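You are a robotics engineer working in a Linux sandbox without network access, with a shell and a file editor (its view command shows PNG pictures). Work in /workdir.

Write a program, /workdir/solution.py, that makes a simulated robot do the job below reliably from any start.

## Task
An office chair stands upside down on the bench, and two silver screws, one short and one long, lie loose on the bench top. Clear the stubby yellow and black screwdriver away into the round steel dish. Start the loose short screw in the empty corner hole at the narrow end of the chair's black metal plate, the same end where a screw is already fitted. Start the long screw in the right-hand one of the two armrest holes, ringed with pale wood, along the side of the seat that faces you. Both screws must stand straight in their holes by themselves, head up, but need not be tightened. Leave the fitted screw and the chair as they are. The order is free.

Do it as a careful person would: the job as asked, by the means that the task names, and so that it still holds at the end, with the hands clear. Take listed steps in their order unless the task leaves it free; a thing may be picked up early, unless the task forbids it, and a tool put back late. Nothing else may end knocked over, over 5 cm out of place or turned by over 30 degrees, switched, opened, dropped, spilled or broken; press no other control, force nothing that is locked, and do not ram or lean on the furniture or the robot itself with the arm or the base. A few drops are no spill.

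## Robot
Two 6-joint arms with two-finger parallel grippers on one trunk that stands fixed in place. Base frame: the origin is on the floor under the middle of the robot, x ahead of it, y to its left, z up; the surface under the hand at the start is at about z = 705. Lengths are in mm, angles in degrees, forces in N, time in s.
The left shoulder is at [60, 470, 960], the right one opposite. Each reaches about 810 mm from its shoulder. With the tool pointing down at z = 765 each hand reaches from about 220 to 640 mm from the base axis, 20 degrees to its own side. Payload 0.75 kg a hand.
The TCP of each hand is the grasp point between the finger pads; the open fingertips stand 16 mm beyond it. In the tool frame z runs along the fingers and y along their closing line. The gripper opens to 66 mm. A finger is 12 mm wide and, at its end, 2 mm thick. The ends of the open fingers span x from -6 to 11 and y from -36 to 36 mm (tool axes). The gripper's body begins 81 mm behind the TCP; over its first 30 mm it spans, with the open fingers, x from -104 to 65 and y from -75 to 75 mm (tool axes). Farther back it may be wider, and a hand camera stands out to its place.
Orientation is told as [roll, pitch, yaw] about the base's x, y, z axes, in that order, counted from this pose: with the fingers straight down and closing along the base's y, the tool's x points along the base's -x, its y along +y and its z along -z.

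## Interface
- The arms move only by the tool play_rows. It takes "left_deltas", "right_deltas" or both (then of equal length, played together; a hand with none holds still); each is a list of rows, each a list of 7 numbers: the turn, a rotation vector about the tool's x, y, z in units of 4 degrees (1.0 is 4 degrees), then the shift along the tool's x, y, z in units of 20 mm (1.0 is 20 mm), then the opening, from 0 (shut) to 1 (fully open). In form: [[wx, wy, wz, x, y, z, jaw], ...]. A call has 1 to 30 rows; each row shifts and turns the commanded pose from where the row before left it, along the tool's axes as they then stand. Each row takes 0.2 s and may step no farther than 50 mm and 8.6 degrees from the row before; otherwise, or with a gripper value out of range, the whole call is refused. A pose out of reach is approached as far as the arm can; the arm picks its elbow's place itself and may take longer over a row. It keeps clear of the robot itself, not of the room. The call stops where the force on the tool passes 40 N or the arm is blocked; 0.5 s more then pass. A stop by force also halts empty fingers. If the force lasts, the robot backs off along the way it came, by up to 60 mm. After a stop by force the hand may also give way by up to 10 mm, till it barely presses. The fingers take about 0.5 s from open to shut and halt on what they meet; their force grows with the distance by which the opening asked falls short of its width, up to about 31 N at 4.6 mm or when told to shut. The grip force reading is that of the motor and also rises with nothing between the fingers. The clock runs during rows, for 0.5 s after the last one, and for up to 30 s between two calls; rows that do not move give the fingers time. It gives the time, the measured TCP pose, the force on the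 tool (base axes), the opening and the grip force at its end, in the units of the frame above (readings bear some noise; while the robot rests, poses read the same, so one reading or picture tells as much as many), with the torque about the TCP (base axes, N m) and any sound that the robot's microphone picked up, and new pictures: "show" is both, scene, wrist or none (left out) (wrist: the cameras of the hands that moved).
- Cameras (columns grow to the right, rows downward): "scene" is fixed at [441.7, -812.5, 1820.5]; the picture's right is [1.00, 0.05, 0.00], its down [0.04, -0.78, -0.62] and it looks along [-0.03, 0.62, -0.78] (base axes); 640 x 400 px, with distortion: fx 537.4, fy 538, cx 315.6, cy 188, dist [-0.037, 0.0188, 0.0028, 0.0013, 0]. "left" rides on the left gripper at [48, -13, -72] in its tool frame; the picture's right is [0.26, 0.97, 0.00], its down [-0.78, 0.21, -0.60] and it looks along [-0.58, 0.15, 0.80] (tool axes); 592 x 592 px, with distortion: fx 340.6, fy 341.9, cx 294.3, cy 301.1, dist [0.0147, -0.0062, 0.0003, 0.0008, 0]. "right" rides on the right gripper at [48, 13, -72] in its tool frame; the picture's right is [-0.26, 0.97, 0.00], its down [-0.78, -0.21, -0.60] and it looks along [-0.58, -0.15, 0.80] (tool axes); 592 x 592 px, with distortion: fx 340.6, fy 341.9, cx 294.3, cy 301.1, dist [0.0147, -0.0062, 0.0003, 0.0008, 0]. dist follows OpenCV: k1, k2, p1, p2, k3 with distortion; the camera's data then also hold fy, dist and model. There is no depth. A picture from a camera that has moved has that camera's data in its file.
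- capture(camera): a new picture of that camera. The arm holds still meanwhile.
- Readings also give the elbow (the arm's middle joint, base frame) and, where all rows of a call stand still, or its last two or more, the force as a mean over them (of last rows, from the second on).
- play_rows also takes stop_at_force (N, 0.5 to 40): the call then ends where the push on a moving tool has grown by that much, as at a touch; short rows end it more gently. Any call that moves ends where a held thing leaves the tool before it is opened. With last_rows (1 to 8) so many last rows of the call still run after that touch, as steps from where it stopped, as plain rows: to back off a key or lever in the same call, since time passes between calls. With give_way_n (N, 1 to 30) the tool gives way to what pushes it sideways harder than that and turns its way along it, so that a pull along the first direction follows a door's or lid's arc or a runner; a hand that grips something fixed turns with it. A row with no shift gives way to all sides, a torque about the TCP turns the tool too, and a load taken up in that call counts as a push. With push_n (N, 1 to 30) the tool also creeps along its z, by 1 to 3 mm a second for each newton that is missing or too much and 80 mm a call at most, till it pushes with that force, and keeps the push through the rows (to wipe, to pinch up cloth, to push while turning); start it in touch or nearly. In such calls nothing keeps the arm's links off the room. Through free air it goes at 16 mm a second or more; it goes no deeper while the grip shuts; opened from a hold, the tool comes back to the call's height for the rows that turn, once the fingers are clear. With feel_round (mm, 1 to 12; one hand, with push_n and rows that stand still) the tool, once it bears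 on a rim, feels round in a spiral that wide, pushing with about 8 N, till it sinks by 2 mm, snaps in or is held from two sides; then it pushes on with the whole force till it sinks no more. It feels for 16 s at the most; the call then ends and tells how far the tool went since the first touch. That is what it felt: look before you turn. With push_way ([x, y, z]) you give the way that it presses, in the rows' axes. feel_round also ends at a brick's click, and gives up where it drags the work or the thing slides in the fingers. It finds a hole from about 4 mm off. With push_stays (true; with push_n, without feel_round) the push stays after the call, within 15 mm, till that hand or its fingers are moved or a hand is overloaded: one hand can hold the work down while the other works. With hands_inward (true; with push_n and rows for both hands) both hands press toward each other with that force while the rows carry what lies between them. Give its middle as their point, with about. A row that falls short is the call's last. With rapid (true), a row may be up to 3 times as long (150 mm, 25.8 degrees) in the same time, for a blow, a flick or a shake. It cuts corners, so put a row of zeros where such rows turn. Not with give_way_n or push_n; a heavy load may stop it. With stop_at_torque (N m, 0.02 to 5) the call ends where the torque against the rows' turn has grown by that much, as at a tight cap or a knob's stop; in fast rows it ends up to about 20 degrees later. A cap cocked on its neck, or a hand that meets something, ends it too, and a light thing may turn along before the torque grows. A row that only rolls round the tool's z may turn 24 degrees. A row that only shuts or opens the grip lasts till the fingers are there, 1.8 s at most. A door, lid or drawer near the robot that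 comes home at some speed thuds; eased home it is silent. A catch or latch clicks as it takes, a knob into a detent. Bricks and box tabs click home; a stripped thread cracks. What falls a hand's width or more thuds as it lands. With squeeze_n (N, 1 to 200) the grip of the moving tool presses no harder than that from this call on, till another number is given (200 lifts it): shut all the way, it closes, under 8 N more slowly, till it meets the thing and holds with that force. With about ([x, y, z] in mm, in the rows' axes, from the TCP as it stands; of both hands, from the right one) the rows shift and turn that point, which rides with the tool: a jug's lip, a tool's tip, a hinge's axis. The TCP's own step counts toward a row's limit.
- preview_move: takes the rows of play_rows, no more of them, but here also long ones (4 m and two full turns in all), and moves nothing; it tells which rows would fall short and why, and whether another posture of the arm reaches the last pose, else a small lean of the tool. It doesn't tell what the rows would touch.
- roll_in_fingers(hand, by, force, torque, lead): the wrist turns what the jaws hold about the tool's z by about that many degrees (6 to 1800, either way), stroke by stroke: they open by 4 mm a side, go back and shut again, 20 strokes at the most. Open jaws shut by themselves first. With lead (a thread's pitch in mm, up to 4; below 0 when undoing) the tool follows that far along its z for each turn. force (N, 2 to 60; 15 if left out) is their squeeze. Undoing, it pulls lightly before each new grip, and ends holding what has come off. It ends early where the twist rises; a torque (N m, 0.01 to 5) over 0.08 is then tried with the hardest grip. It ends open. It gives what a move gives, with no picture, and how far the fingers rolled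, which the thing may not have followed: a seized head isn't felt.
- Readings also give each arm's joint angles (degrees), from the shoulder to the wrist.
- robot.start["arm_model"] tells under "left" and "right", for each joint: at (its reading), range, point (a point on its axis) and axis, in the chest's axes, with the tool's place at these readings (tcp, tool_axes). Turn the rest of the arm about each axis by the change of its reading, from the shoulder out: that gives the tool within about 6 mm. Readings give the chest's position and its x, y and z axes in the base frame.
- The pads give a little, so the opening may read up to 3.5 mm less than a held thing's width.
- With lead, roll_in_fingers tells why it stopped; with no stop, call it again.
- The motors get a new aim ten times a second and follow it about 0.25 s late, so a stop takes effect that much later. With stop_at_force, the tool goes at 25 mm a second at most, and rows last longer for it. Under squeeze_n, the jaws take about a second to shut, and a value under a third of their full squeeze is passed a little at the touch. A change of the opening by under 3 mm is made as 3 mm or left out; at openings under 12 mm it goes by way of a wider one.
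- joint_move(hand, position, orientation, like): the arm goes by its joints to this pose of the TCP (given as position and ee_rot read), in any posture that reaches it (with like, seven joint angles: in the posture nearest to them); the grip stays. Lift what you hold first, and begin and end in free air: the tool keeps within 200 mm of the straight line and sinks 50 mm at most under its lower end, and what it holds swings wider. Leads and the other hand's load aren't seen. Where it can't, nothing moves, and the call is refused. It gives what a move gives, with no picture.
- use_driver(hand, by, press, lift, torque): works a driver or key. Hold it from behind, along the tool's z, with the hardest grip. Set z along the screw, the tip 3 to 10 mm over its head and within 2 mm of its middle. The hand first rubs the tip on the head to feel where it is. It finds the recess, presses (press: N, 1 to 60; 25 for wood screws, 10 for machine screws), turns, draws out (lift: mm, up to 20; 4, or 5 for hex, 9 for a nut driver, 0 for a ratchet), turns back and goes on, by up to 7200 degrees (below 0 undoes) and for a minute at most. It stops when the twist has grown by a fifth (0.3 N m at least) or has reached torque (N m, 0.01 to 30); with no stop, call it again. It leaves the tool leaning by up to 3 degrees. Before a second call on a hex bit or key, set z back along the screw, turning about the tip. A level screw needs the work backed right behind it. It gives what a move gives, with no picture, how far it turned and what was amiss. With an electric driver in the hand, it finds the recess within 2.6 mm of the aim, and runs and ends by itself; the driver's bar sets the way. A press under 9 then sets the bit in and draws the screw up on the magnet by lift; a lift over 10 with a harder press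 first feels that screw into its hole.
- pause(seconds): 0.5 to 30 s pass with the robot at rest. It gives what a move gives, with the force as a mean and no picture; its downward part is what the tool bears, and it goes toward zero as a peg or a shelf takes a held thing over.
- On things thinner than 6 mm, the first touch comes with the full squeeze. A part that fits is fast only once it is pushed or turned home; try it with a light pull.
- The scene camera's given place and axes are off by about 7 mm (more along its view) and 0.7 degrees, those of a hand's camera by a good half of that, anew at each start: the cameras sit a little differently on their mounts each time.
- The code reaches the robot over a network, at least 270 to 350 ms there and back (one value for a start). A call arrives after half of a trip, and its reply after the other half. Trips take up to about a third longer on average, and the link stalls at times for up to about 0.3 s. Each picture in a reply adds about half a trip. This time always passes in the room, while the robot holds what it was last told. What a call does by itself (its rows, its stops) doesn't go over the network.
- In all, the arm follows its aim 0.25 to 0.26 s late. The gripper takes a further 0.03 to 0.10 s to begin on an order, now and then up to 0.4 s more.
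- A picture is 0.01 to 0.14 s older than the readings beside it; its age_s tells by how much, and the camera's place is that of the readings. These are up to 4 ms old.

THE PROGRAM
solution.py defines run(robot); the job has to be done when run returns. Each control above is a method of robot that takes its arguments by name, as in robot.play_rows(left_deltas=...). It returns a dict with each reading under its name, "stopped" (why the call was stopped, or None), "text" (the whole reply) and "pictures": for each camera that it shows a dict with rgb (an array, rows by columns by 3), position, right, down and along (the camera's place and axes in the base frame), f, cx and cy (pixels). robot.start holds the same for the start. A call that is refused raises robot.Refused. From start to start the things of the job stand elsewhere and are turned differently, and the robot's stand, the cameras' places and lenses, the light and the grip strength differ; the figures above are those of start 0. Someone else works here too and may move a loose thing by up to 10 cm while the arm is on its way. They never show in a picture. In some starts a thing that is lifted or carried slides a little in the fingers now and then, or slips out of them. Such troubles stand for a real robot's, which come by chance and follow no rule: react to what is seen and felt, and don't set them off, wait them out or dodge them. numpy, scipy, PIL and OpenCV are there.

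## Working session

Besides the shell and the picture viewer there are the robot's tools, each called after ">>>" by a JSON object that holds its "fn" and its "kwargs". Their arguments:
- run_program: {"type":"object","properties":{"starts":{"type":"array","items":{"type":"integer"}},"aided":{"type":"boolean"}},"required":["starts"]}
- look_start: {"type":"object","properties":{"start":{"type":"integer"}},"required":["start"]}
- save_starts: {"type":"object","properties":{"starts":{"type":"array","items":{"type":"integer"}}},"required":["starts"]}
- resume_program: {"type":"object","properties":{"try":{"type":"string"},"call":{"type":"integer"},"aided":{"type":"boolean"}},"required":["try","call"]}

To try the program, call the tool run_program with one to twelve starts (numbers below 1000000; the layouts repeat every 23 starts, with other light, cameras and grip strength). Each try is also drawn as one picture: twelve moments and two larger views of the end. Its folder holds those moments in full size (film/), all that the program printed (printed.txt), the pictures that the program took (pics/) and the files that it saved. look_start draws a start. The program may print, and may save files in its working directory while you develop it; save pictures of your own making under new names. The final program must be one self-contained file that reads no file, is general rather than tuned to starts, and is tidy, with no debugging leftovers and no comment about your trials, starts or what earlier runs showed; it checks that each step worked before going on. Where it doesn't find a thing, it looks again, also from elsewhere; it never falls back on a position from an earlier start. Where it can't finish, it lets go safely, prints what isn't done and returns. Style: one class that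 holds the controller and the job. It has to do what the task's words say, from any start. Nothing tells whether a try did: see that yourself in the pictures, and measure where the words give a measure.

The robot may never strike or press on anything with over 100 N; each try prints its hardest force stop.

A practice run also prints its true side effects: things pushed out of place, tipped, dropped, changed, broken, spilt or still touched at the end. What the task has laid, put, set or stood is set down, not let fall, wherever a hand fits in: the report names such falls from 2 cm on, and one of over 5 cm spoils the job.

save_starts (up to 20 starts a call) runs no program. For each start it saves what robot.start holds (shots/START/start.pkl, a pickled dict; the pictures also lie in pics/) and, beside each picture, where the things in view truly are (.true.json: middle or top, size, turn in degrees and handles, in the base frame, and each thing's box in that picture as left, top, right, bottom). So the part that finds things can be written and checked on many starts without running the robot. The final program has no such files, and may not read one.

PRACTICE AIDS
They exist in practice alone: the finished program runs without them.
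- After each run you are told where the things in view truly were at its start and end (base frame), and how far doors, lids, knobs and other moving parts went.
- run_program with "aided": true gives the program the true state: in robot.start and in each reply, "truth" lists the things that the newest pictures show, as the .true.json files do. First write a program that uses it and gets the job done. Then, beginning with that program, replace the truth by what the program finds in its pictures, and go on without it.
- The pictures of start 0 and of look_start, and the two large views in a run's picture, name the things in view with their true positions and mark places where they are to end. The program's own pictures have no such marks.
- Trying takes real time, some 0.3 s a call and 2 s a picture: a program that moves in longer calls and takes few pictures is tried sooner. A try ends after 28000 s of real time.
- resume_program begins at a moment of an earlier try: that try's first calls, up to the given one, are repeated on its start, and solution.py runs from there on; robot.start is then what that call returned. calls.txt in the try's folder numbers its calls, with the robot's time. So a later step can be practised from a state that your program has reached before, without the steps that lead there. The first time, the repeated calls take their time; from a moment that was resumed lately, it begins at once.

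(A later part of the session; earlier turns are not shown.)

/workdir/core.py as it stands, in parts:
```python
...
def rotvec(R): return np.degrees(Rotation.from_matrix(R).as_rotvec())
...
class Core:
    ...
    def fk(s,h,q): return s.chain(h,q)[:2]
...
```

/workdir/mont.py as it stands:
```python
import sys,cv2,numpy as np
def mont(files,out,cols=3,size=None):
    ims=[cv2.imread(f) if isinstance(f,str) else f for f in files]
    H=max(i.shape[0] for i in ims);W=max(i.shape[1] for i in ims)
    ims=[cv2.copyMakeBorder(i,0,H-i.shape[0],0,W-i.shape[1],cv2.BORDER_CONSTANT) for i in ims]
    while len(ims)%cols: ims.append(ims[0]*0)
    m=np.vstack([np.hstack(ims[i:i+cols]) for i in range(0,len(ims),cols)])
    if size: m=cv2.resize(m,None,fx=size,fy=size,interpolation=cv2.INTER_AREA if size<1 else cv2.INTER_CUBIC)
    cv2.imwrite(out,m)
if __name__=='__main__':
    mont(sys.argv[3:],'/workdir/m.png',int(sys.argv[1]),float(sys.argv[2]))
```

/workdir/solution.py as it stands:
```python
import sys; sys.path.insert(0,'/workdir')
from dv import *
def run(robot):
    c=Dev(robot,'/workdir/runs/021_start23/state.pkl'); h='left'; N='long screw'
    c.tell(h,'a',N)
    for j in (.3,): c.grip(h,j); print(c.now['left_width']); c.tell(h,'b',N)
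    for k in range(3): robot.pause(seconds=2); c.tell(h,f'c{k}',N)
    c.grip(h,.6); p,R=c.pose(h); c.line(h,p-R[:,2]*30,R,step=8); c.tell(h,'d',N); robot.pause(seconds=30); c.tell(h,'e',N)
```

View /workdir/m2.png

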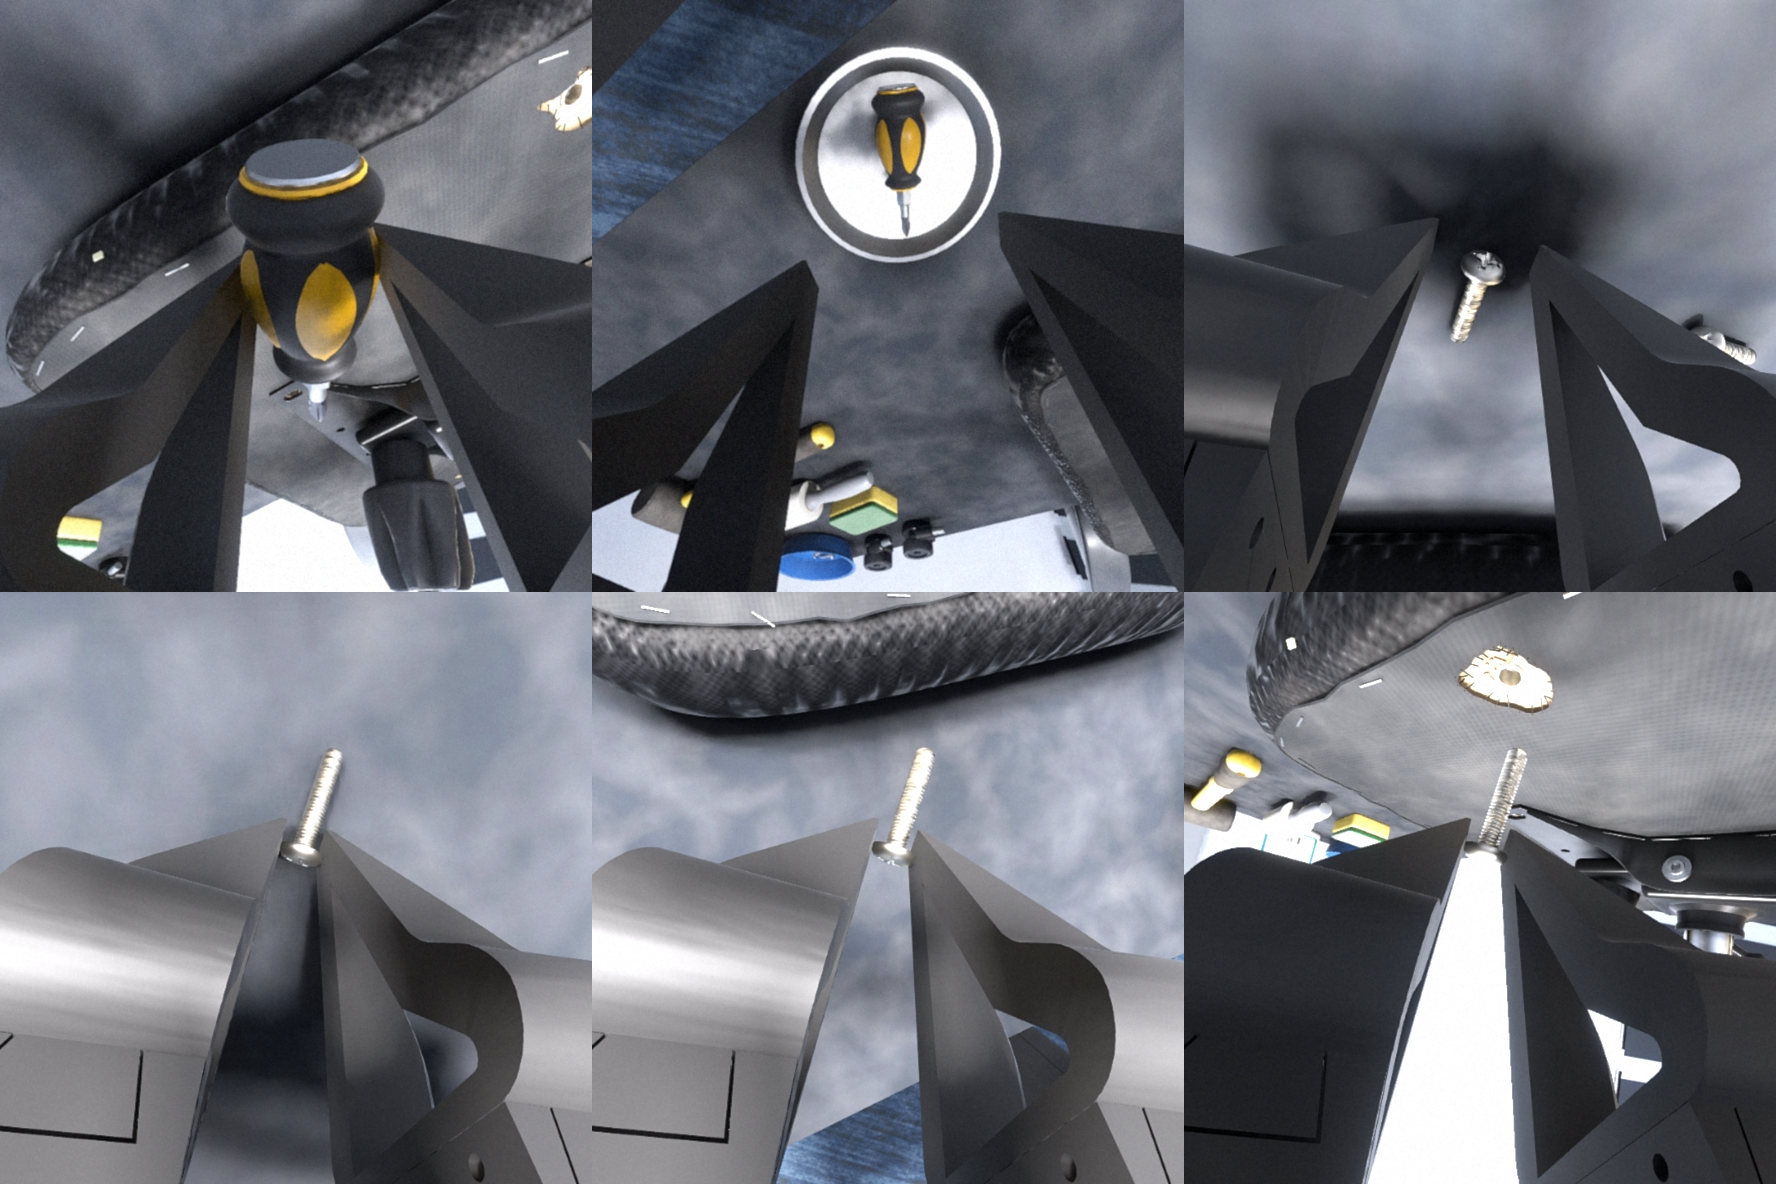

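View /workdir/m.png

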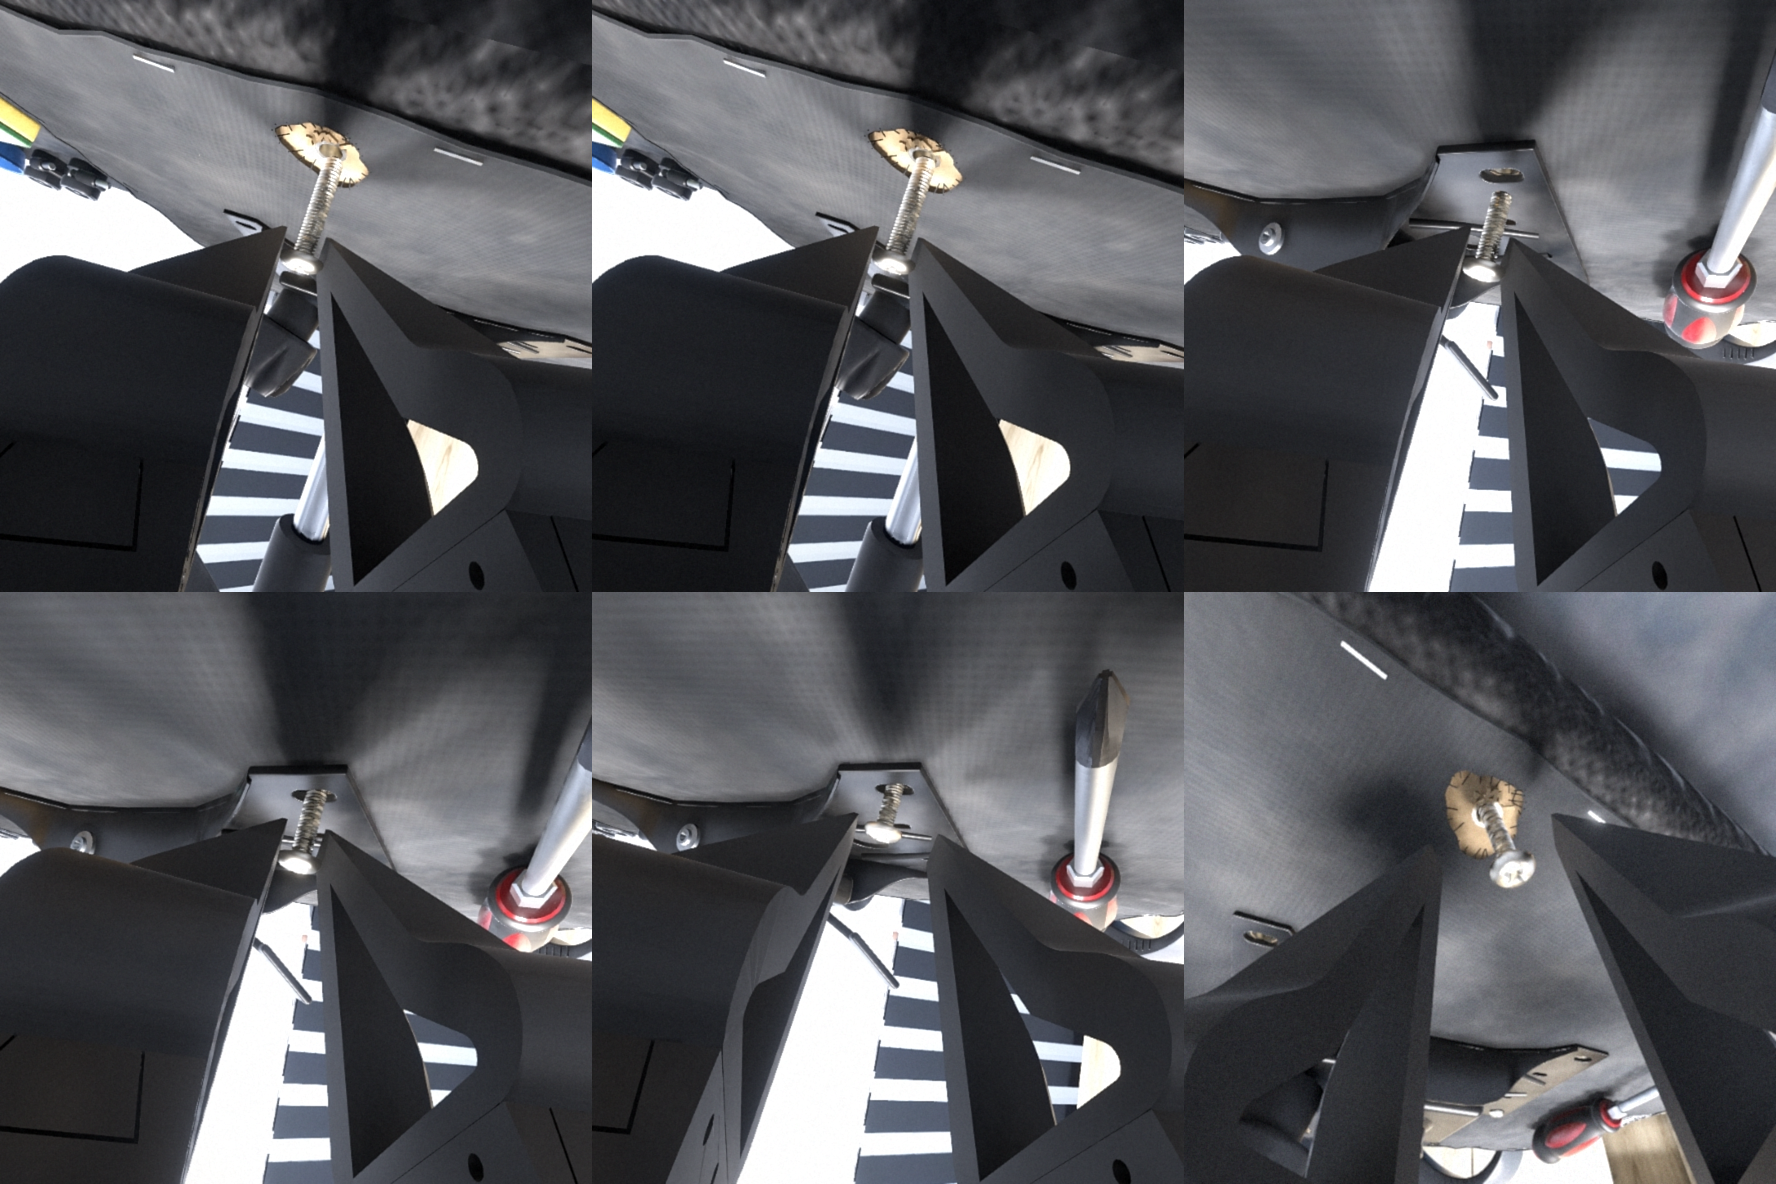

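```bash
cd /workdir && python3 -c "
import pickle,numpy as np,cv2
np.set_printoptions(suppress=True,linewidth=200,precision=1)
s=pickle.load(open('shots/0/start.pkl','rb'))
print(s.keys()); print(s['arm_model']['left']['range'])
import os
for i in range(0,23):
    s=pickle.load(open(f'shots/{i}/start.pkl','rb'))
    from scipy.spatial.transform import Rotation as Ro
    o=[]
    for h in ('left','right'):
        p=s['pictures'][h]; R=Ro.from_euler('xyz',s[h+'_ee_rot'],degrees=True).as_matrix()@np.diag([-1,1,-1.])
        o+=[np.array(s[h+'_position']).round().astype(int),np.array(s[h+'_ee_rot']).round().astype(int),R.T@(np.array(p['position'])-s[h+'_position']),round(p['f']),round(p['cx']),round(p['cy'])]
    print(i,*o)
ims=[]
for i in range(12):
    s=pickle.load(open(f'shots/{i}/start.pkl','rb')); ims.append(s['pictures']['left']['rgb'][150:300,100:480,::-1])
cv2.imwrite('m2.png',np.vstack([np.hstack(ims[i:i+3]) for i in range(0,12,3)]))
"; ls runs/016_start23/film; python3 mont.py 3 0.8 runs/016_start23/film/*{03,06,09,11}* runs/009_start23/film/*{05,10}*
```

```text
dict_keys(['stopped', 'text', 'clock', 'left_position', 'left_ee_rot', 'left_ft_force', 'left_torque', 'left_width', 'left_grasp_force', 'left_joint angles', 'left_elbow', 'right_position', 'right_ee_rot', 'right_ft_force', 'right_torque', 'right_width', 'right_grasp_force', 'right_joint angles', 'right_elbow', 'chest position', 'chest axes', 'pictures', 'arm_model'])
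[[-175.0, 175.0], [-104.0, 70.0], [0.0, 0.0], [2.0, 178.0], [-175.0, 175.0], [-105.0, 126.0], [-175.0, 175.0]]
0 [ 313  168 1063] [1 0 0] [ 49.1 -12.4 -71.1] 341 294 301 [ 316 -161 1058] [0 0 0] [ 47.7  12.7 -73.1] 341 294 301
1 [ 307  178 1096] [0 0 0] [ 48.9 -12.8 -71.5] 341 294 301 [ 266 -116 1071] [0 0 0] [ 47.5  13.  -73.3] 341 294 301
2 [ 336  112 1001] [1 0 0] [ 47.9 -13.1 -71.5] 341 294 301 [ 345 -237 1049] [0 0 0] [ 48.9  12.9 -72.8] 341 294 301
3 [ 369  196 1033] [0 1 0] [ 49.1 -12.  -70.8] 341 294 301 [ 268 -112 1070] [-1  0  0] [ 47.7  12.4 -73.5] 341 294 301
4 [ 338  304 1018] [0 0 0] [ 49.1 -13.1 -71.3] 341 294 301 [351 -48 966] [-1  0  0] [ 47.9  13.3 -73.3] 341 294 301
5 [ 342   92 1028] [1 0 0] [ 47.8 -12.3 -71. ] 341 294 301 [ 334 -253 1056] [0 0 0] [ 48.5  12.1 -73.4] 341 294 301
6 [ 344   84 1006] [1 1 0] [ 48.7 -13.3 -71.3] 341 294 301 [ 376 -244  999] [0 0 0] [ 48.2  13.4 -73.3] 341 294 301
7 [ 329  131 1012] [0 0 0] [ 48.8 -12.  -71.5] 341 294 301 [ 336 -111 1051] [-1  0  0] [ 47.7  12.9 -73.3] 341 294 301
8 [381 174 990] [1 0 0] [ 48.3 -12.  -71. ] 341 294 301 [ 331 -126  999] [0 0 0] [ 48.1  12.1 -73.6] 341 294 301
9 [401 117 966] [1 1 0] [ 47.7 -12.6 -71.2] 341 294 301 [ 364 -206 1044] [0 0 0] [ 48.5  12.2 -73.2] 341 294 301
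10 [ 346   72 1012] [1 0 0] [ 47.6 -12.7 -71.1] 341 294 301 [ 341 -242 1066] [0 0 0] [ 48.8  12.2 -73.4] 341 294 301
11 [348  64 994] [1 0 0] [ 48.6 -12.2 -71.4] 341 294 301 [ 263 -122 1072] [-1  0  0] [ 47.9  12.2 -73.2] 341 294 301
12 [ 265  118 1068] [1 0 0] [ 49.3 -12.7 -71.4] 341 294 301 [ 326 -138 1016] [-1  0  0] [ 47.6  13.3 -73.3] 341 294 301
13 [349  57 995] [1 0 0] [ 49.1 -13.2 -71.2] 341 294 301 [ 370 -262 1050] [0 0 0] [ 48.   13.6 -73.4] 341 294 301
14 [ 347   67 1005] [1 0 0] [ 47.7 -13.2 -71.6] 341 294 301 [ 337 -248 1070] [0 0 0] [ 48.9  12.8 -73. ] 341 294 301
15 [ 271  103 1063] [1 0 0] [ 48.2 -12.4 -71.6] 341 294 301 [ 331 -713 1044] [2 2 0] [ 48.3  12.2 -73. ] 341 294 301
16 [ 273   97 1083] [0 0 0] [ 49.3 -13.2 -71. ] 341 294 301 [ 262 -126 1079] [0 0 0] [ 48.1  13.8 -73.5] 341 294 301
17 [ 340  244 1028] [0 0 0] [ 49.  -12.6 -71.4] 341 294 301 [ 348  -65 1032] [-1  0  0] [ 47.6  13.1 -73.2] 341 294 301
18 [382 171 968] [0 0 0] [ 48.5 -13.5 -71.4] 341 294 301 [ 316 -158 1051] [0 0 0] [ 48.5  13.5 -73.3] 341 294 301
19 [ 339  103 1035] [1 0 0] [ 47.9 -11.8 -71.2] 341 294 301 [ 326 -137 1014] [-1  0  0] [ 48.4  11.9 -73.4] 341 294 301
20 [ 349   58 1008] [1 0 0] [ 48.8 -14.  -70.7] 341 294 301 [ 376 -245 1052] [0 0 0] [ 48.9  13.1 -73.3] 341 294 301
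21 [350  54 967] [1 0 0] [ 48.1 -13.2 -71.5] 341 294 301 [ 360 -214 1012] [0 0 0] [ 49.   13.1 -73.3] 341 294 301
22 [ 270  107 1072] [1 0 0] [ 47.6 -12.6 -71.6] 341 294 301 [ 301 -187 1083] [0 0 0] [ 48.8  12.1 -73.3] 341 294 301
00_0s.png
01_11s.png
02_17s.png
03_28s.png
04_34s.png
05_45s.png
06_51s.png
07_63s.png
08_69s.png
09_81s.png
10_88s.png
11_94s.png
```

View /workdir/m2.png

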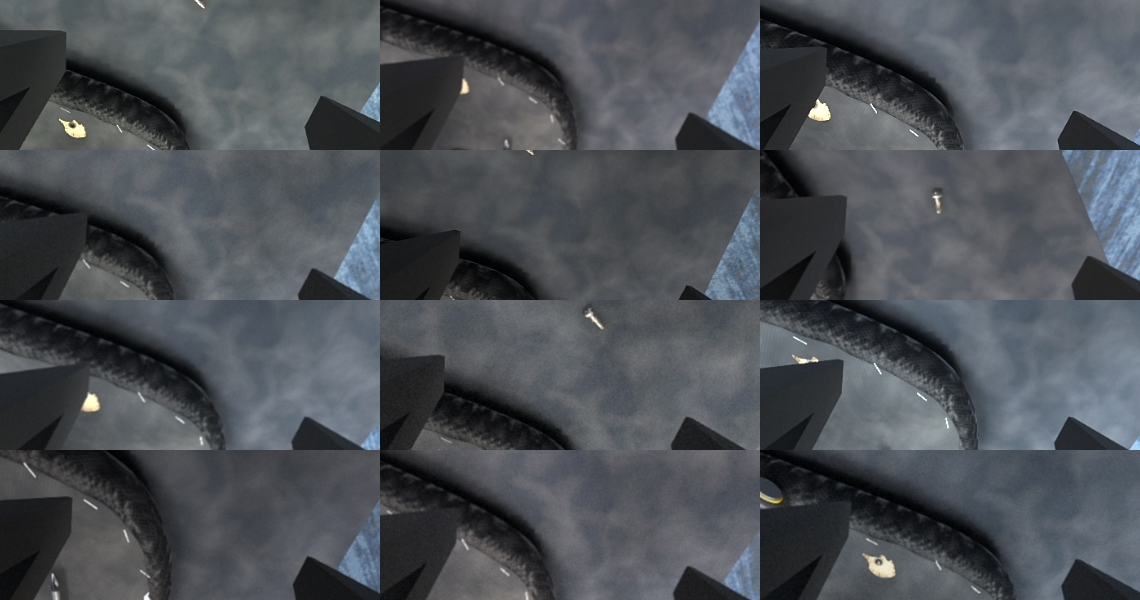

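View /workdir/m.png

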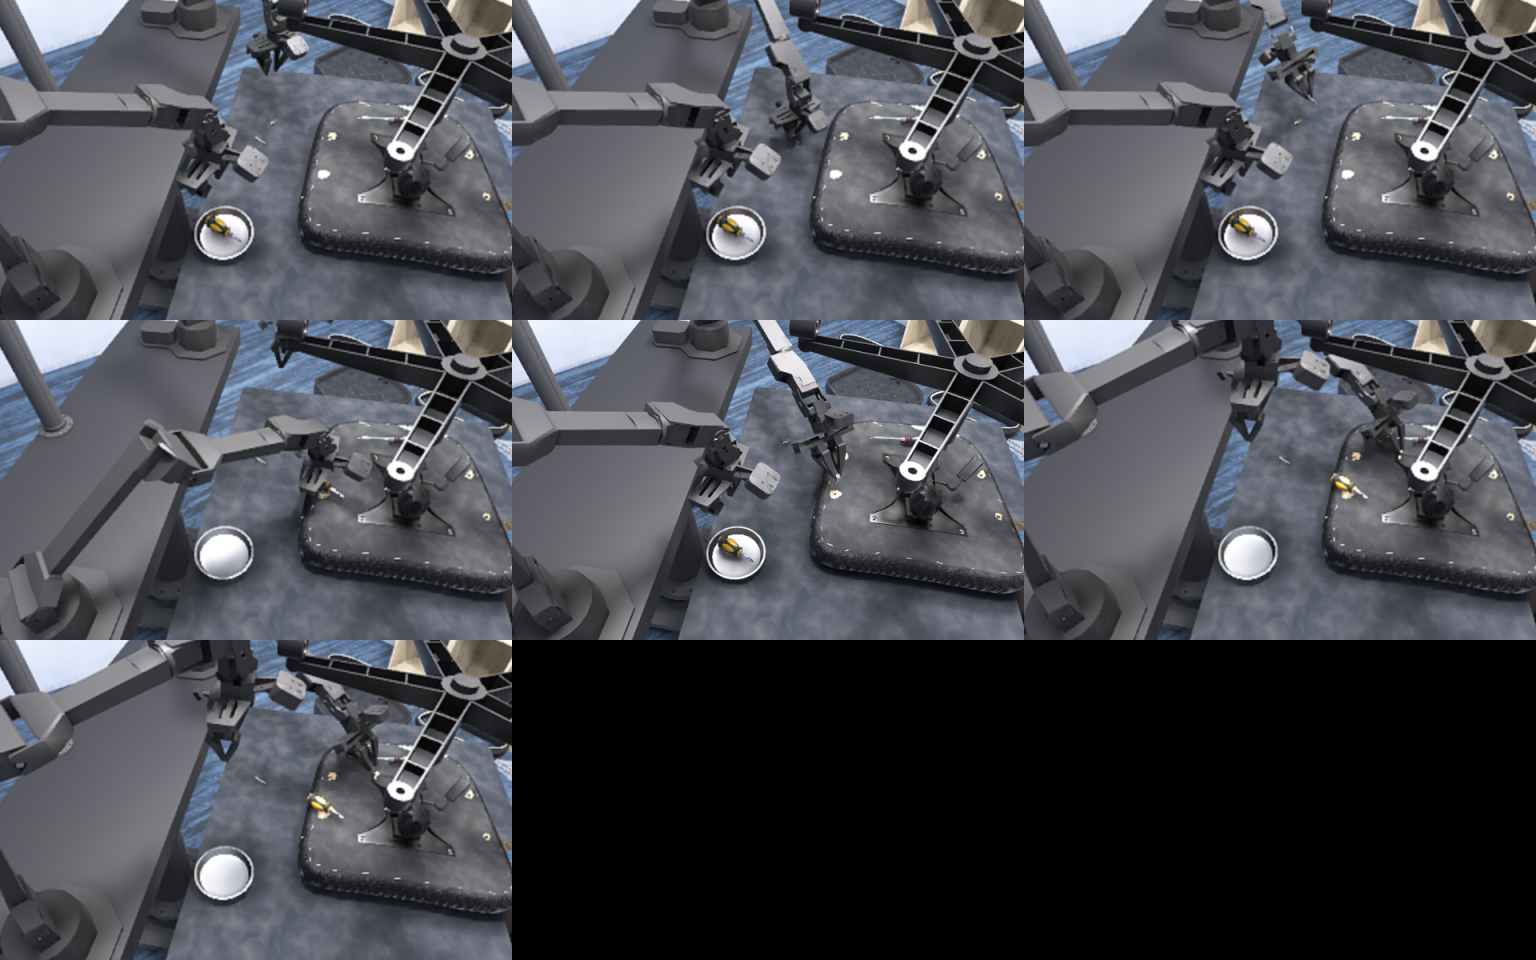

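```bash
cd /workdir && python3 -c "
import pickle,numpy as np,cv2
np.set_printoptions(suppress=True,linewidth=200,precision=2)
from scipy.spatial.transform import Rotation as Ro
ims=[]
for i in range(12):
    s=pickle.load(open(f'shots/{i}/start.pkl','rb')); h='left'
    p=s['pictures'][h]; R=Ro.from_euler('xyz',s[h+'_ee_rot'],degrees=True).as_matrix()@np.diag([-1,1,-1.])
    C=R.T@np.c_[p['right'],p['down'],p['along']]; c=R.T@(np.array(p['position'])-s[h+'_position'])
    if i==0: C0=C
    print(i,Ro.from_matrix(C0.T@C).as_rotvec(degrees=True),c,s['left_width'])
    im=cv2.resize(p['rgb'][150:300,100:480,::-1],None,fx=1.6,fy=1.6)
    im=np.clip(im*1.8,0,255).astype(np.uint8)
    for P in [(x,y,16) for x in (-6,6,11) for y in (-34,34)]:
        v=C.T@(np.array(P)-c); u=(v[:2]/v[2]*p['f']+[p['cx'],p['cy']]-[100,150])*1.6
        cv2.circle(im,tuple(u.astype(int)),2,(0,255,0),-1)
    ims.append(im)
cv2.imwrite('m2.png',np.vstack([np.hstack(ims[i:i+3]) for i in range(0,12,3)]))
"; grep -n "fingert" -i dev/*.py | head; cat dev/sfm6.py | head -80
```

```text
0 [ 0.  0. -0.] [ 49.07 -12.44 -71.09] 66.1
1 [-0.07  0.21 -0.  ] [ 48.88 -12.76 -71.47] 66.0
2 [-0.1   0.16  0.05] [ 47.88 -13.13 -71.51] 65.9
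3 [-0.07  0.13  0.01] [ 49.1  -12.02 -70.83] 66.0
4 [-0.07 -0.    0.05] [ 49.12 -13.05 -71.32] 66.0
5 [-0.17  0.07  0.05] [ 47.77 -12.32 -71.02] 66.0
6 [-0.04  0.13  0.01] [ 48.72 -13.31 -71.26] 65.9
7 [ 0.    0.04 -0.06] [ 48.77 -11.98 -71.45] 66.0
8 [0.03 0.05 0.02] [ 48.3  -12.04 -71.01] 65.9
9 [-0.03  0.15  0.05] [ 47.75 -12.64 -71.16] 66.0
10 [-0.03  0.03  0.  ] [ 47.62 -12.66 -71.12] 65.9
11 [-0.    0.08 -0.11] [ 48.6  -12.19 -71.36] 66.0
import sys,pickle,numpy as np,cv2
sys.path.insert(0,'/workdir');sys.path.insert(0,'/workdir/dev')
from lib import *
from sfm1 import camR
from scipy.optimize import least_squares
np.set_printoptions(suppress=True,linewidth=200,precision=2)
m=pickle.load(open('dev/map.pkl','rb')); nc=np.bincount(m['ci'])
def grav(A,q):
    p,R,J=A.jac(q); _,_,P=A.fk(q); P=P[IDX]; ax=J[3:].T
    ms=[(0.8,(P[1]+P[2])/2,1),(0.7,(P[2]+P[4])/2,2),(0.9,p-R[:,2]*100,5)]
    return np.array([sum(mm*9.81e-3*np.cross(c-P[j],[0,0,-1])@ax[j] for mm,c,k in ms if j<=k) for j in range(6)])
D={};k=0
for s in (0,23,46):
    log,st=pickle.load(open(f'runs/005_start{s}/log.pkl','rb'))
    for i,l in enumerate(log):
        A=Arm(st,l['h']); p,R=l['pose']; Rc=camR(l['pic']); c=np.array(l['pic']['position'])
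        q0=A.ik(p,R,l['q']) if abs(l['q'][5])>8 else l['q']
        p,R,J=A.jac(q0)
        D.setdefault((s,l['h']),[]).append(dict(A=A,q=q0,J=J,p=p,R=R,Rc=Rc,c=c,Rt=m['Rs'][k],ct=m['Cs'][k],g=grav(A,q0),n=nc[k],i=i)); k+=1
def rows(d,mode):
    J=d['J']; lev=d['c']-d['p']; Jc=np.vstack([J[:3]+np.cross(J[3:].T,lev).T*np.pi/180,J[3:]])
    Mt=np.vstack([d['R'],np.zeros((3,3))]); Mr=np.vstack([np.zeros((3,3)),d['R']])
    cols=[Jc,Mt,Mr]
    if mode>=1: cols.append(Jc[:,[1,2,4]]*d['g'][[1,2,4]])
    if mode>=2: cols.append(Jc[:,[4]]*np.tanh(d['g'][4]/0.03))
    return np.hstack(cols),np.r_[d['ct']-d['c'],logr(d['Rt']@d['Rc'].T)]
W=np.array([1,1,1,4,4,4.])
for mode in (0,1,2):
  # shared gauge: similarity of the map
  keys=list(D); npar=rows(D[keys[0]][0],mode)[0].shape[1]; AA=[];bb=[]
  for n,k in enumerate(keys):
    for d in D[k]:
        if d['n']<60: continue
        a,b=rows(d,mode); full=np.zeros((6,npar*6+7)); full[:,n*npar:(n+1)*npar]=a; x=d['ct']-[450,0,750]
        full[:3,-7:-4]=np.eye(3); full[:3,-4:-1]=np.cross(np.eye(3),x).T*np.pi/180; full[3:,-4:-1]=np.eye(3); full[:3,-1]=x/100
        AA.append(full*W[:,None]);bb.append(b*W)
  AA=np.vstack(AA);bb=np.concatenate(bb); pr=np.r_[np.tile(np.r_[[.2]*6,[.2]*3,[2]*3,[.3]*(npar-12)],6),[.5]*3,[1]*3,1]
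  x=np.linalg.lstsq(np.vstack([AA,np.diag(pr)]),np.r_[bb,0*pr],rcond=None)[0]; r=((AA@x-bb).reshape(-1,6)/W)
  print('mode',mode,'rms',r.std(0),'gauge',x[-7:])
  for n,k in enumerate(keys): y=x[n*npar:(n+1)*npar]; print('  ',k,y[:6],y[6:9],y[9:12],y[12:])
  if mode==1: print(r[:38].round(1)[::2])
```

View /workdir/m2.png

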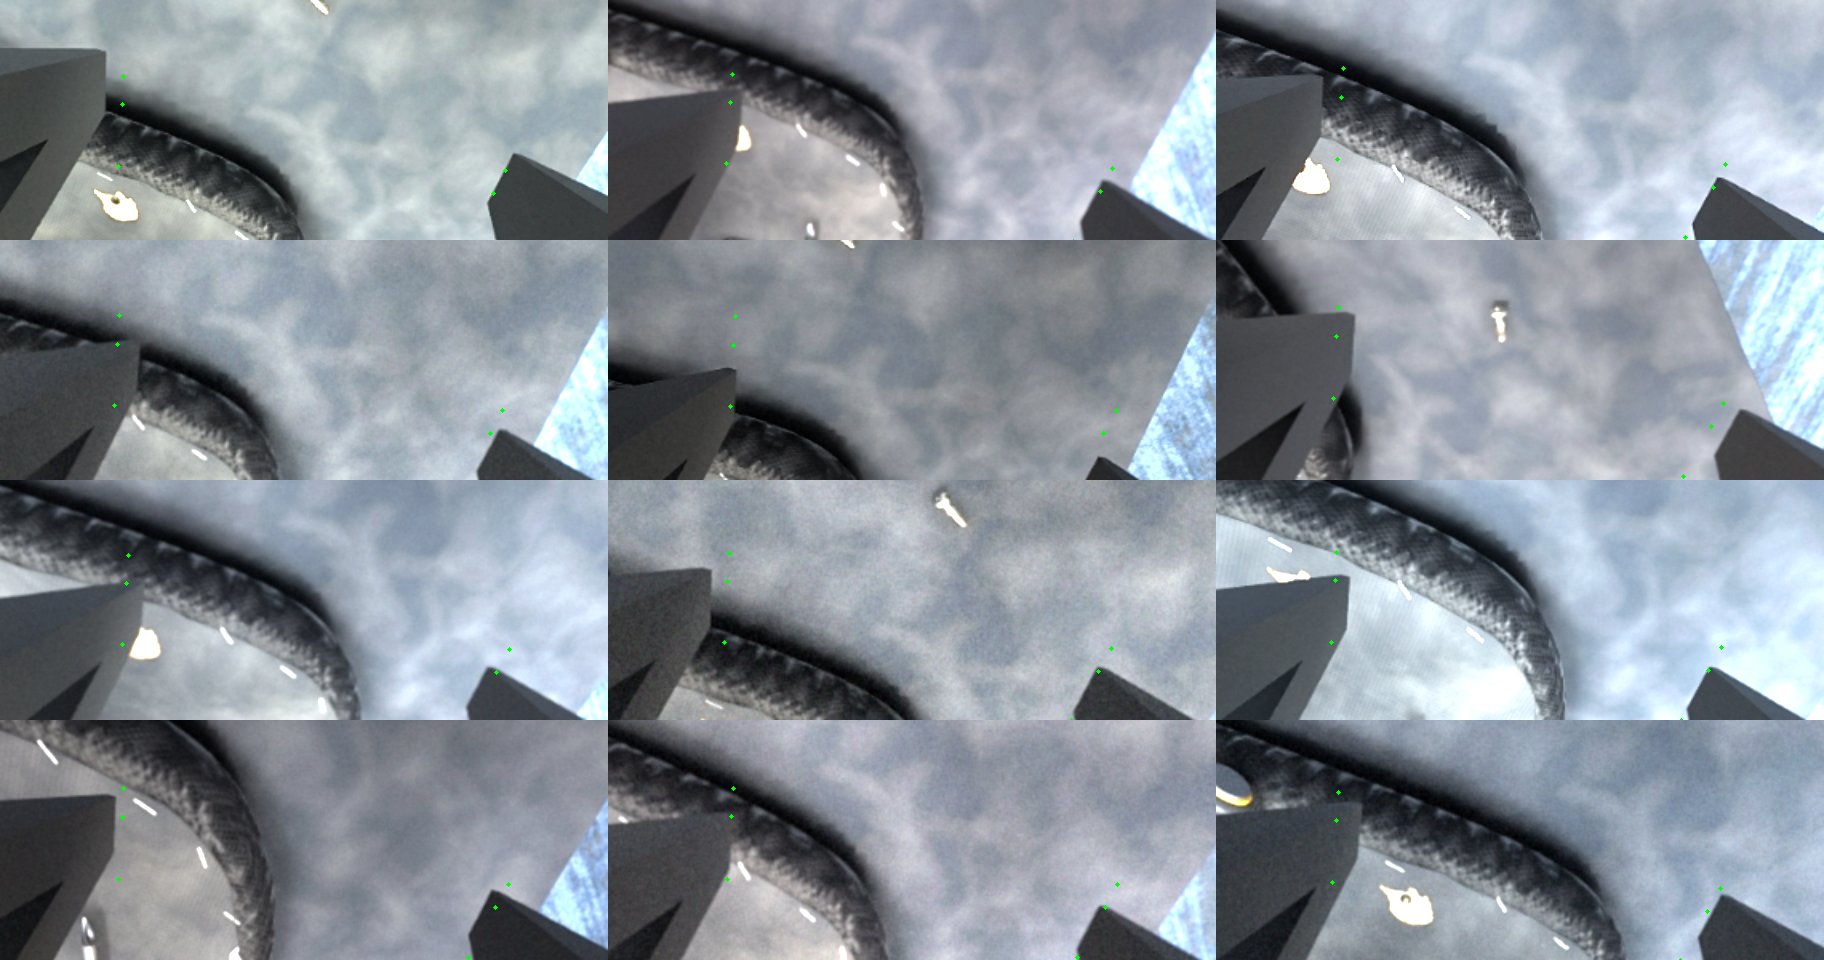

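```bash
cd /workdir && python3 -c "
import pickle,numpy as np
from core import *
np.set_printoptions(suppress=True,linewidth=200,precision=3)
log,st=pickle.load(open('runs/005_start23/log.pkl','rb'))
print({k:v for k,v in log[3]['pic'].items() if k!='rgb'})
print({k:v for k,v in st.items() if k not in ('pictures','text','arm_model','truth')})
class R: start=st
c=Core(R)
for l in log[:14]:
    p,Rm=l['pose']; pic=l['pic']; C=np.c_[pic['right'],pic['down'],pic['along']]
    M=Rm.T@C
    if l is log[0]: M0=M
    pf,Rf=c.fk(l['h'],np.array(l['q'])[JOINTS])
    print(l['h'],Rm.T@(pic['position']-p),rotvec(M0.T@M),'fk',pf-p,rotvec(Rf.T@Rm))
print(st['arm_model']['left'])
"; cat runs/021_start23/solution.py; head -c 1500 runs/021_start23/printed.txt
```

```text
{'position': array([289.4, 199.8, 974.6]), 'right': array([0.57 , 0.822, 0.001]), 'down': array([ 0.657, -0.456,  0.6  ]), 'along': array([ 0.494, -0.341, -0.8  ]), 'f': 340.6, 'cx': 294.3, 'cy': 301.1, 'fy': 341.9, 'dist': array([ 0.015, -0.006,  0.   ,  0.001,  0.   ]), 'model': 'radial', 'age_s': 0.045}
{'stopped': None, 'clock': 0.0, 'left_position': [374.5, 187.3, 998.0], 'left_ee_rot': [0.6, 0.4, 0.0], 'left_ft_force': [0.2, -0.2, -0.1], 'left_torque': [-0.05, -0.06, 0.0], 'left_width': 65.9, 'left_grasp_force': 0.0, 'left_joint angles': [42.0, 13.4, 0.0, 84.2, -0.1, 83.0, 42.0], 'left_elbow': [155.1, 385.0, 1237.9], 'right_position': [314.9, -162.3, 1073.1], 'right_ee_rot': [-0.4, 0.4, 0.1], 'right_ft_force': [-0.1, 0.5, 0.0], 'right_torque': [-0.01, -0.07, 0.04], 'right_width': 65.9, 'right_grasp_force': 0.0, 'right_joint angles': [50.3, 8.4, 0.0, 76.8, 0.1, 95.4, 50.2], 'right_elbow': [126.0, -391.1, 1247.8], 'chest position': [0.1, -0.1, 960.0], 'chest axes': [[1.0, -0.0002, 0.0], [0.0002, 1.0, 0.0], [0.0, 0.0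, 1.0]]}
left [ 48.868 -12.11  -71.285] [-0.  0. -0.] fk [-0.046  0.038 -0.154] [ 0.076 -0.055 -0.098]
left [ 48.418 -12.255 -71.263] [ 0.003 -0.022 -0.016] fk [ 0.134 -0.182  0.163] [ 0.026 -0.033 -0.1  ]
left [ 49.056 -12.389 -71.529] [-0.009 -0.03   0.019] fk [-0.062 -0.079 -0.069] [ 0.039 -0.052 -0.055]
left [ 49.075 -12.474 -71.558] [0.112 0.03  0.024] fk [-0.153 -0.042 -0.069] [ 0.005 -0.1   -0.1  ]
left [ 49.487 -12.277 -71.574] [ 0.104 -0.059  0.013] fk [ 0.496 -0.001  0.392] [-0.043  0.013 -0.024]
left [ 49.275 -12.321 -71.553] [ 0.115  0.007 -0.051] fk [-0.     0.035 -0.257] [-0.019 -0.086  0.003]
left [ 49.239 -12.32  -71.838] [ 0.012 -0.051 -0.043] fk [-0.19  -0.102  0.01 ] [-0.042  0.002 -0.023]
left [ 48.938 -11.905 -71.416] [ 0.009 -0.077 -0.055] fk [ 0.124 -0.036  0.047] [-0.063 -0.015 -0.024]
left [ 48.342 -11.544 -71.165] [ 0.016 -0.03  -0.004] fk [ 0.126  0.531 -0.236] [ 0.039 -0.043 -0.014]
left [ 48.593 -12.119 -71.176] [-0.028 -0.004 -0.021] fk [-0.08  -0.437 -0.388] [ 0.034  0.015 -0.13 ]
left [ 49.033 -12.736 -71.517] [ 0.01  -0.01  -0.077] fk [ 0.045 -0.028  0.061] [-0.045 -0.019  0.037]
left [ 49.006 -12.453 -71.339] [ 0.053  0.02  -0.067] fk [-0.193 -0.161 -0.001] [ 0.013  0.008 -0.034]
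left [ 49.368 -12.32  -71.425] [ 0.049 -0.066  0.019] fk [-0.21   0.009 -0.593] [-0.001 -0.081 -0.076]
left [ 49.386 -12.277 -71.752] [ 0.006 -0.113  0.015] fk [ 0.425 -0.24   0.135] [ 0.004  0.03  -0.034]
{'at': [42.02, 13.44, 0.0, 84.24, -0.12, 83.02, 42.03], 'range': [[-175.0, 175.0], [-104.0, 70.0], [0.0, 0.0], [2.0, 178.0], [-175.0, 175.0], [-105.0, 126.0], [-175.0, 175.0]], 'point': [[60.0, 470.0, -48.0], [60.0, 470.0, 0.0], [60.0, 470.0, 0.0], [154.8, 384.5, 277.9], [302.1, 251.8, 251.2], [375.7, 185.5, 237.9], [374.9, 186.5, 133.1]], 'axis': [[0.0, 0.0, -1.0], [0.6694, 0.7429, 0.0], [0.0, 0.0, 0.0], [0.6694, 0.7429, 0.0], [-0.7362, 0.6634, 0.1336], [0.6697, 0.7427, 0.0021], [0.0076, -0.0098, 0.9999]], 'slides': [False, False, False, False, False, False, False], 'tcp': [374.2, 187.5, 38.1], 'tool_axes': [[-1.0, -0.0007, 0.0068], [-0.0007, 1.0, 0.0098], [-0.0068, 0.0098, -0.9999]]}
import sys; sys.path.insert(0,'/workdir')
from dv import *
def run(robot):
    c=Dev(robot,'/workdir/runs/016_start23/state.pkl'); h='left'; N='long screw'
    a,tip=pickle.load(open('/workdir/runs/017_start23/tip.pkl','rb')); cen=tip-17*a; a=unit(a+[0,.05,0]); tip=cen+17*a
    def RR(az):
        R=leaning(az,50); d=R@a; return rot(np.degrees(np.cross(d,-UP)))@R
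    R=RR(-20); hole=A([510,-65,785])+[-.86,.6,0]; c.line(h,hole+[0,0,45]-R@tip,R); c.line(h,hole+[0,0,14]-R@tip,R,step=10)
    for i in range(40):
        p,Rn=c.pose(h); e=p+Rn@tip-hole; print(i,e,'lead',(c.lead[h]*10).round(),c.now['left_ft_force'])
        if e[2]<3: c.tell(h,f'p{i}',N)
        if e[2]<-4: break
        c.shift(h,np.r_[-.7*e[:2]*(e[2]>-2),-1 if e[2]>1 or e[2]<-1.5 else -.2])
    else: return
    c.save(); hole[:2]=(p+Rn@tip)[:2]
    for az in range(-30,-81,-10):
        R=RR(az); c.line(h,hole+[0,0,-6]-R@tip,R,turn=3); c.rep(h,tip,hole,R); c.tell(h,f't{az}',N)
    c.grip(h,.4); c.robot.pause(seconds=2); c.tell(h,'r',N); c.save('state2.pkl')
0 [-0.8 -0.6 13.7] lead [-2.  5.  4. -1. -3.  1.] [1.3, -4.3, 4.7]
1 [-0.5  0.1 11. ] lead [-2.  3.  6. -4. -4.  4.] [-1.5, 0.1, 4.5]
2 [-0.2  0.1 10.8] lead [-2.  5.  4. -2. -3.  2.] [0.5, -1.6, 5.0]
3 [-0.2  0.6  9.3] lead [-1.  5.  2. -3. -3.  3.] [-1.6, 0.6, 5.7]
4 [-0.5  1.1  6.3] lead [-1.  4.  1. -2. -3.  2.] [-5.1, 8.1, 6.4]
5 [-0.5  1.2  4.6] lead [-1.  5. -2. -1. -2.  2.] [-9.2, 11.9, 6.4]
6 [-0.4  1.3  2.1] lead [-1.  5. -4.  0. -2. -0.] [-11.8, 17.2, 5.8]
    p6 [([510.0, -62.0, 804.0], 2, 155.0)]
7 [0.3 0.6 1. ] lead [-1.  5. -5.  3. -1. -4.] [-12.0, 17.9, 5.1]
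    p7 [([510.0, -63.0, 803.0], 2, 155.0)]
8 [0.5 0.5 1. ] lead [-0.  5. -5.  3. -1. -3.] [-9.4, 13.4, 6.0]
    p8 [([511.0, -63.0, 803.0], 2, 155.0)]
9 [0.6 0.3 1.1] lead [ 1.  6. -6.  2.  1. -2.] [-9.6, 15.3, 5.9]
    p9 [([511.0, -63.0, 803.0], 2, 155.0)]
10 [0.7 0.2 1.1] lead [ 1.  6. -4.  0. -0. -1.] [-6.1, 10.4, 4.2]
    p10 [([511.0, -64.0, 803.0], 2, 155.0)]
11 [ 0.7  0.1 -0.1] lead [ 1.  5. -2. -1. -2.  1.] [-7.4, 11.2, 6.1]
    p11 [([511.0, -64.0, 802.0], 2, 155.0)]
12 [ 0.7 -0.1 -0.1] lead [ 2.  5. -1. -3. -1.  4.] [-6.3, 9.9, 5.6]
    p12 [([511.0, -64.0, 802.0], 2, 155.0)]
13 [ 0.8 -0.1 -0.1] lead [ 2.  4.  0. -1. -1.  1.] [-3.1, 5.7, 4.2]
    p13 [([511.0, -64.0, 802.0], 2, 155.0)]
14 [ 0.9 -0.2 -0.1] lead [ 2.  3.  3. -3. -2.  5.] [-2.8, 7.0, 5.0]
    p14 [([511.0, -64.0, 802.0], 2, 155.0)]
15 [ 0.2 -0.9  0.1] lead [ 2.  3.  4. -5. -1.  5.] [-0.8, 3.4, 4.5]
    p15 [([510.0, -64.0, 802.0], 
```

```bash
cd /workdir && sed -e "s/p,R=l\['pose'\]; Rc=camR(l\['pic'\]); c=np.array(l\['pic'\]\['position'\])/p,R=l['pose']; Rc=camR(l['pic']); c=np.array(l['pic']['position']); M=MM.setdefault((s,l['h']),(R.T@Rc,R.T@(c-p))); c=p+R@M[1] if 'p' in sys.argv[1] else c; Rc=R@M[0] if 'r' in sys.argv[1] else Rc/" -e "s/^D={};k=0/D={};k=0;MM={}/" dev/sfm6.py > dev/sfm7.py && for m in x p pr; do echo $m; python3 dev/sfm7.py $m | grep -A6 "^mode 0" | head -7;  python3 dev/sfm7.py $m | grep "^mode [12]"; done
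```

```text
x
mode 0 rms [0.34 0.3  0.4  0.07 0.1  0.05] gauge [-4.26  1.78  1.11 -0.15  0.01  0.42  0.39]
   (0, 'left') [ 0.51 -0.32  0.3  -0.23 -2.6   1.15] [-8.46  2.78  6.25] [ 0.14  0.69 -0.01] []
   (0, 'right') [-0.71 -0.09  0.21  0.54  0.08  0.55] [ 1.74 -2.81  0.36] [-0.04 -0.23  0.03] []
   (23, 'left') [ 0.54 -0.39  0.45 -0.03 -2.72  1.47] [-1.51 -0.79 -1.21] [ 0.33  0.71 -0.01] []
   (23, 'right') [-0.7   0.03  0.07  0.5   0.16  0.43] [ 1.   -4.49  5.73] [ 0.1  -0.09  0.04] []
   (46, 'left') [ 0.42 -0.44  0.52 -0.13 -2.69  1.06] [ 1.61 -0.52 -0.65] [ 0.1  -0.04 -0.01] []
   (46, 'right') [-0.77 -0.09  0.26  0.56  0.07  0.33] [-1.32  0.33  5.83] [ 0.2   0.11 -0.  ] []
mode 1 rms [0.33 0.3  0.37 0.07 0.1  0.05] gauge [-4.4   2.3   1.02 -0.09  0.04  0.4   0.43]
mode 2 rms [0.33 0.3  0.37 0.07 0.1  0.05] gauge [-4.39  2.3   1.01 -0.09  0.04  0.4   0.44]
p
mode 0 rms [0.36 0.31 0.4  0.07 0.1  0.05] gauge [-4.21  2.24  0.75 -0.18 -0.01  0.49  0.42]
   (0, 'left') [ 0.56 -0.31  0.36 -0.24 -2.64  1.11] [-8.83  2.17  5.32] [ 0.14  0.69 -0.01] []
   (0, 'right') [-0.79 -0.12  0.13  0.56  0.14  0.54] [ 2.52 -2.72  0.45] [-0.05 -0.2   0.03] []
   (23, 'left') [ 0.52 -0.36  0.5  -0.01 -2.75  1.39] [-2.09 -1.41 -2.08] [0.33 0.7  0.  ] []
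   (23, 'right') [-0.78 -0.12  0.16  0.52  0.19  0.42] [ 1.24 -4.1   5.9 ] [ 0.08 -0.07  0.04] []
   (46, 'left') [ 0.56 -0.34  0.45 -0.15 -2.68  1.13] [ 0.74 -0.25 -1.64] [ 0.09 -0.03 -0.01] []
   (46, 'right') [-0.79 -0.13  0.16  0.59  0.14  0.37] [-0.97 -0.15  6.14] [0.2  0.16 0.  ] []
mode 1 rms [0.33 0.31 0.38 0.07 0.1  0.05] gauge [-4.34  2.82  0.76 -0.13  0.01  0.48  0.47]
mode 2 rms [0.33 0.31 0.38 0.07 0.1  0.05] gauge [-4.33  2.81  0.75 -0.13  0.01  0.48  0.47]
pr
mode 0 rms [0.35 0.31 0.4  0.07 0.09 0.06] gauge [-4.3   2.24  0.69 -0.19 -0.01  0.48  0.42]
   (0, 'left') [ 0.55 -0.3   0.36 -0.17 -2.66  1.07] [-8.84  2.22  5.22] [ 0.11  0.62 -0.01] []
   (0, 'right') [-0.8  -0.12  0.13  0.54  0.15  0.54] [ 2.52 -2.7   0.47] [-0.06 -0.2   0.03] []
   (23, 'left') [ 0.54 -0.36  0.48 -0.11 -2.72  1.48] [-2.07 -1.45 -2.1 ] [0.42 0.75 0.  ] []
   (23, 'right') [-0.81 -0.15  0.18  0.51  0.13  0.39] [ 1.3  -4.05  6.02] [ 0.15 -0.04  0.04] []
   (46, 'left') [ 0.56 -0.35  0.44 -0.17 -2.71  1.13] [ 0.76 -0.29 -1.67] [ 0.02  0.01 -0.01] []
   (46, 'right') [-0.78 -0.11  0.13  0.56  0.2   0.4 ] [-1.02 -0.25  6.11] [0.12 0.16 0.  ] []
mode 1 rms [0.33 0.3  0.38 0.07 0.09 0.06] gauge [-4.39  2.85  0.74 -0.13  0.01  0.46  0.49]
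mode 2 rms [0.33 0.3  0.38 0.07 0.09 0.06] gauge [-4.39  2.85  0.74 -0.13  0.01  0.46  0.49]
```

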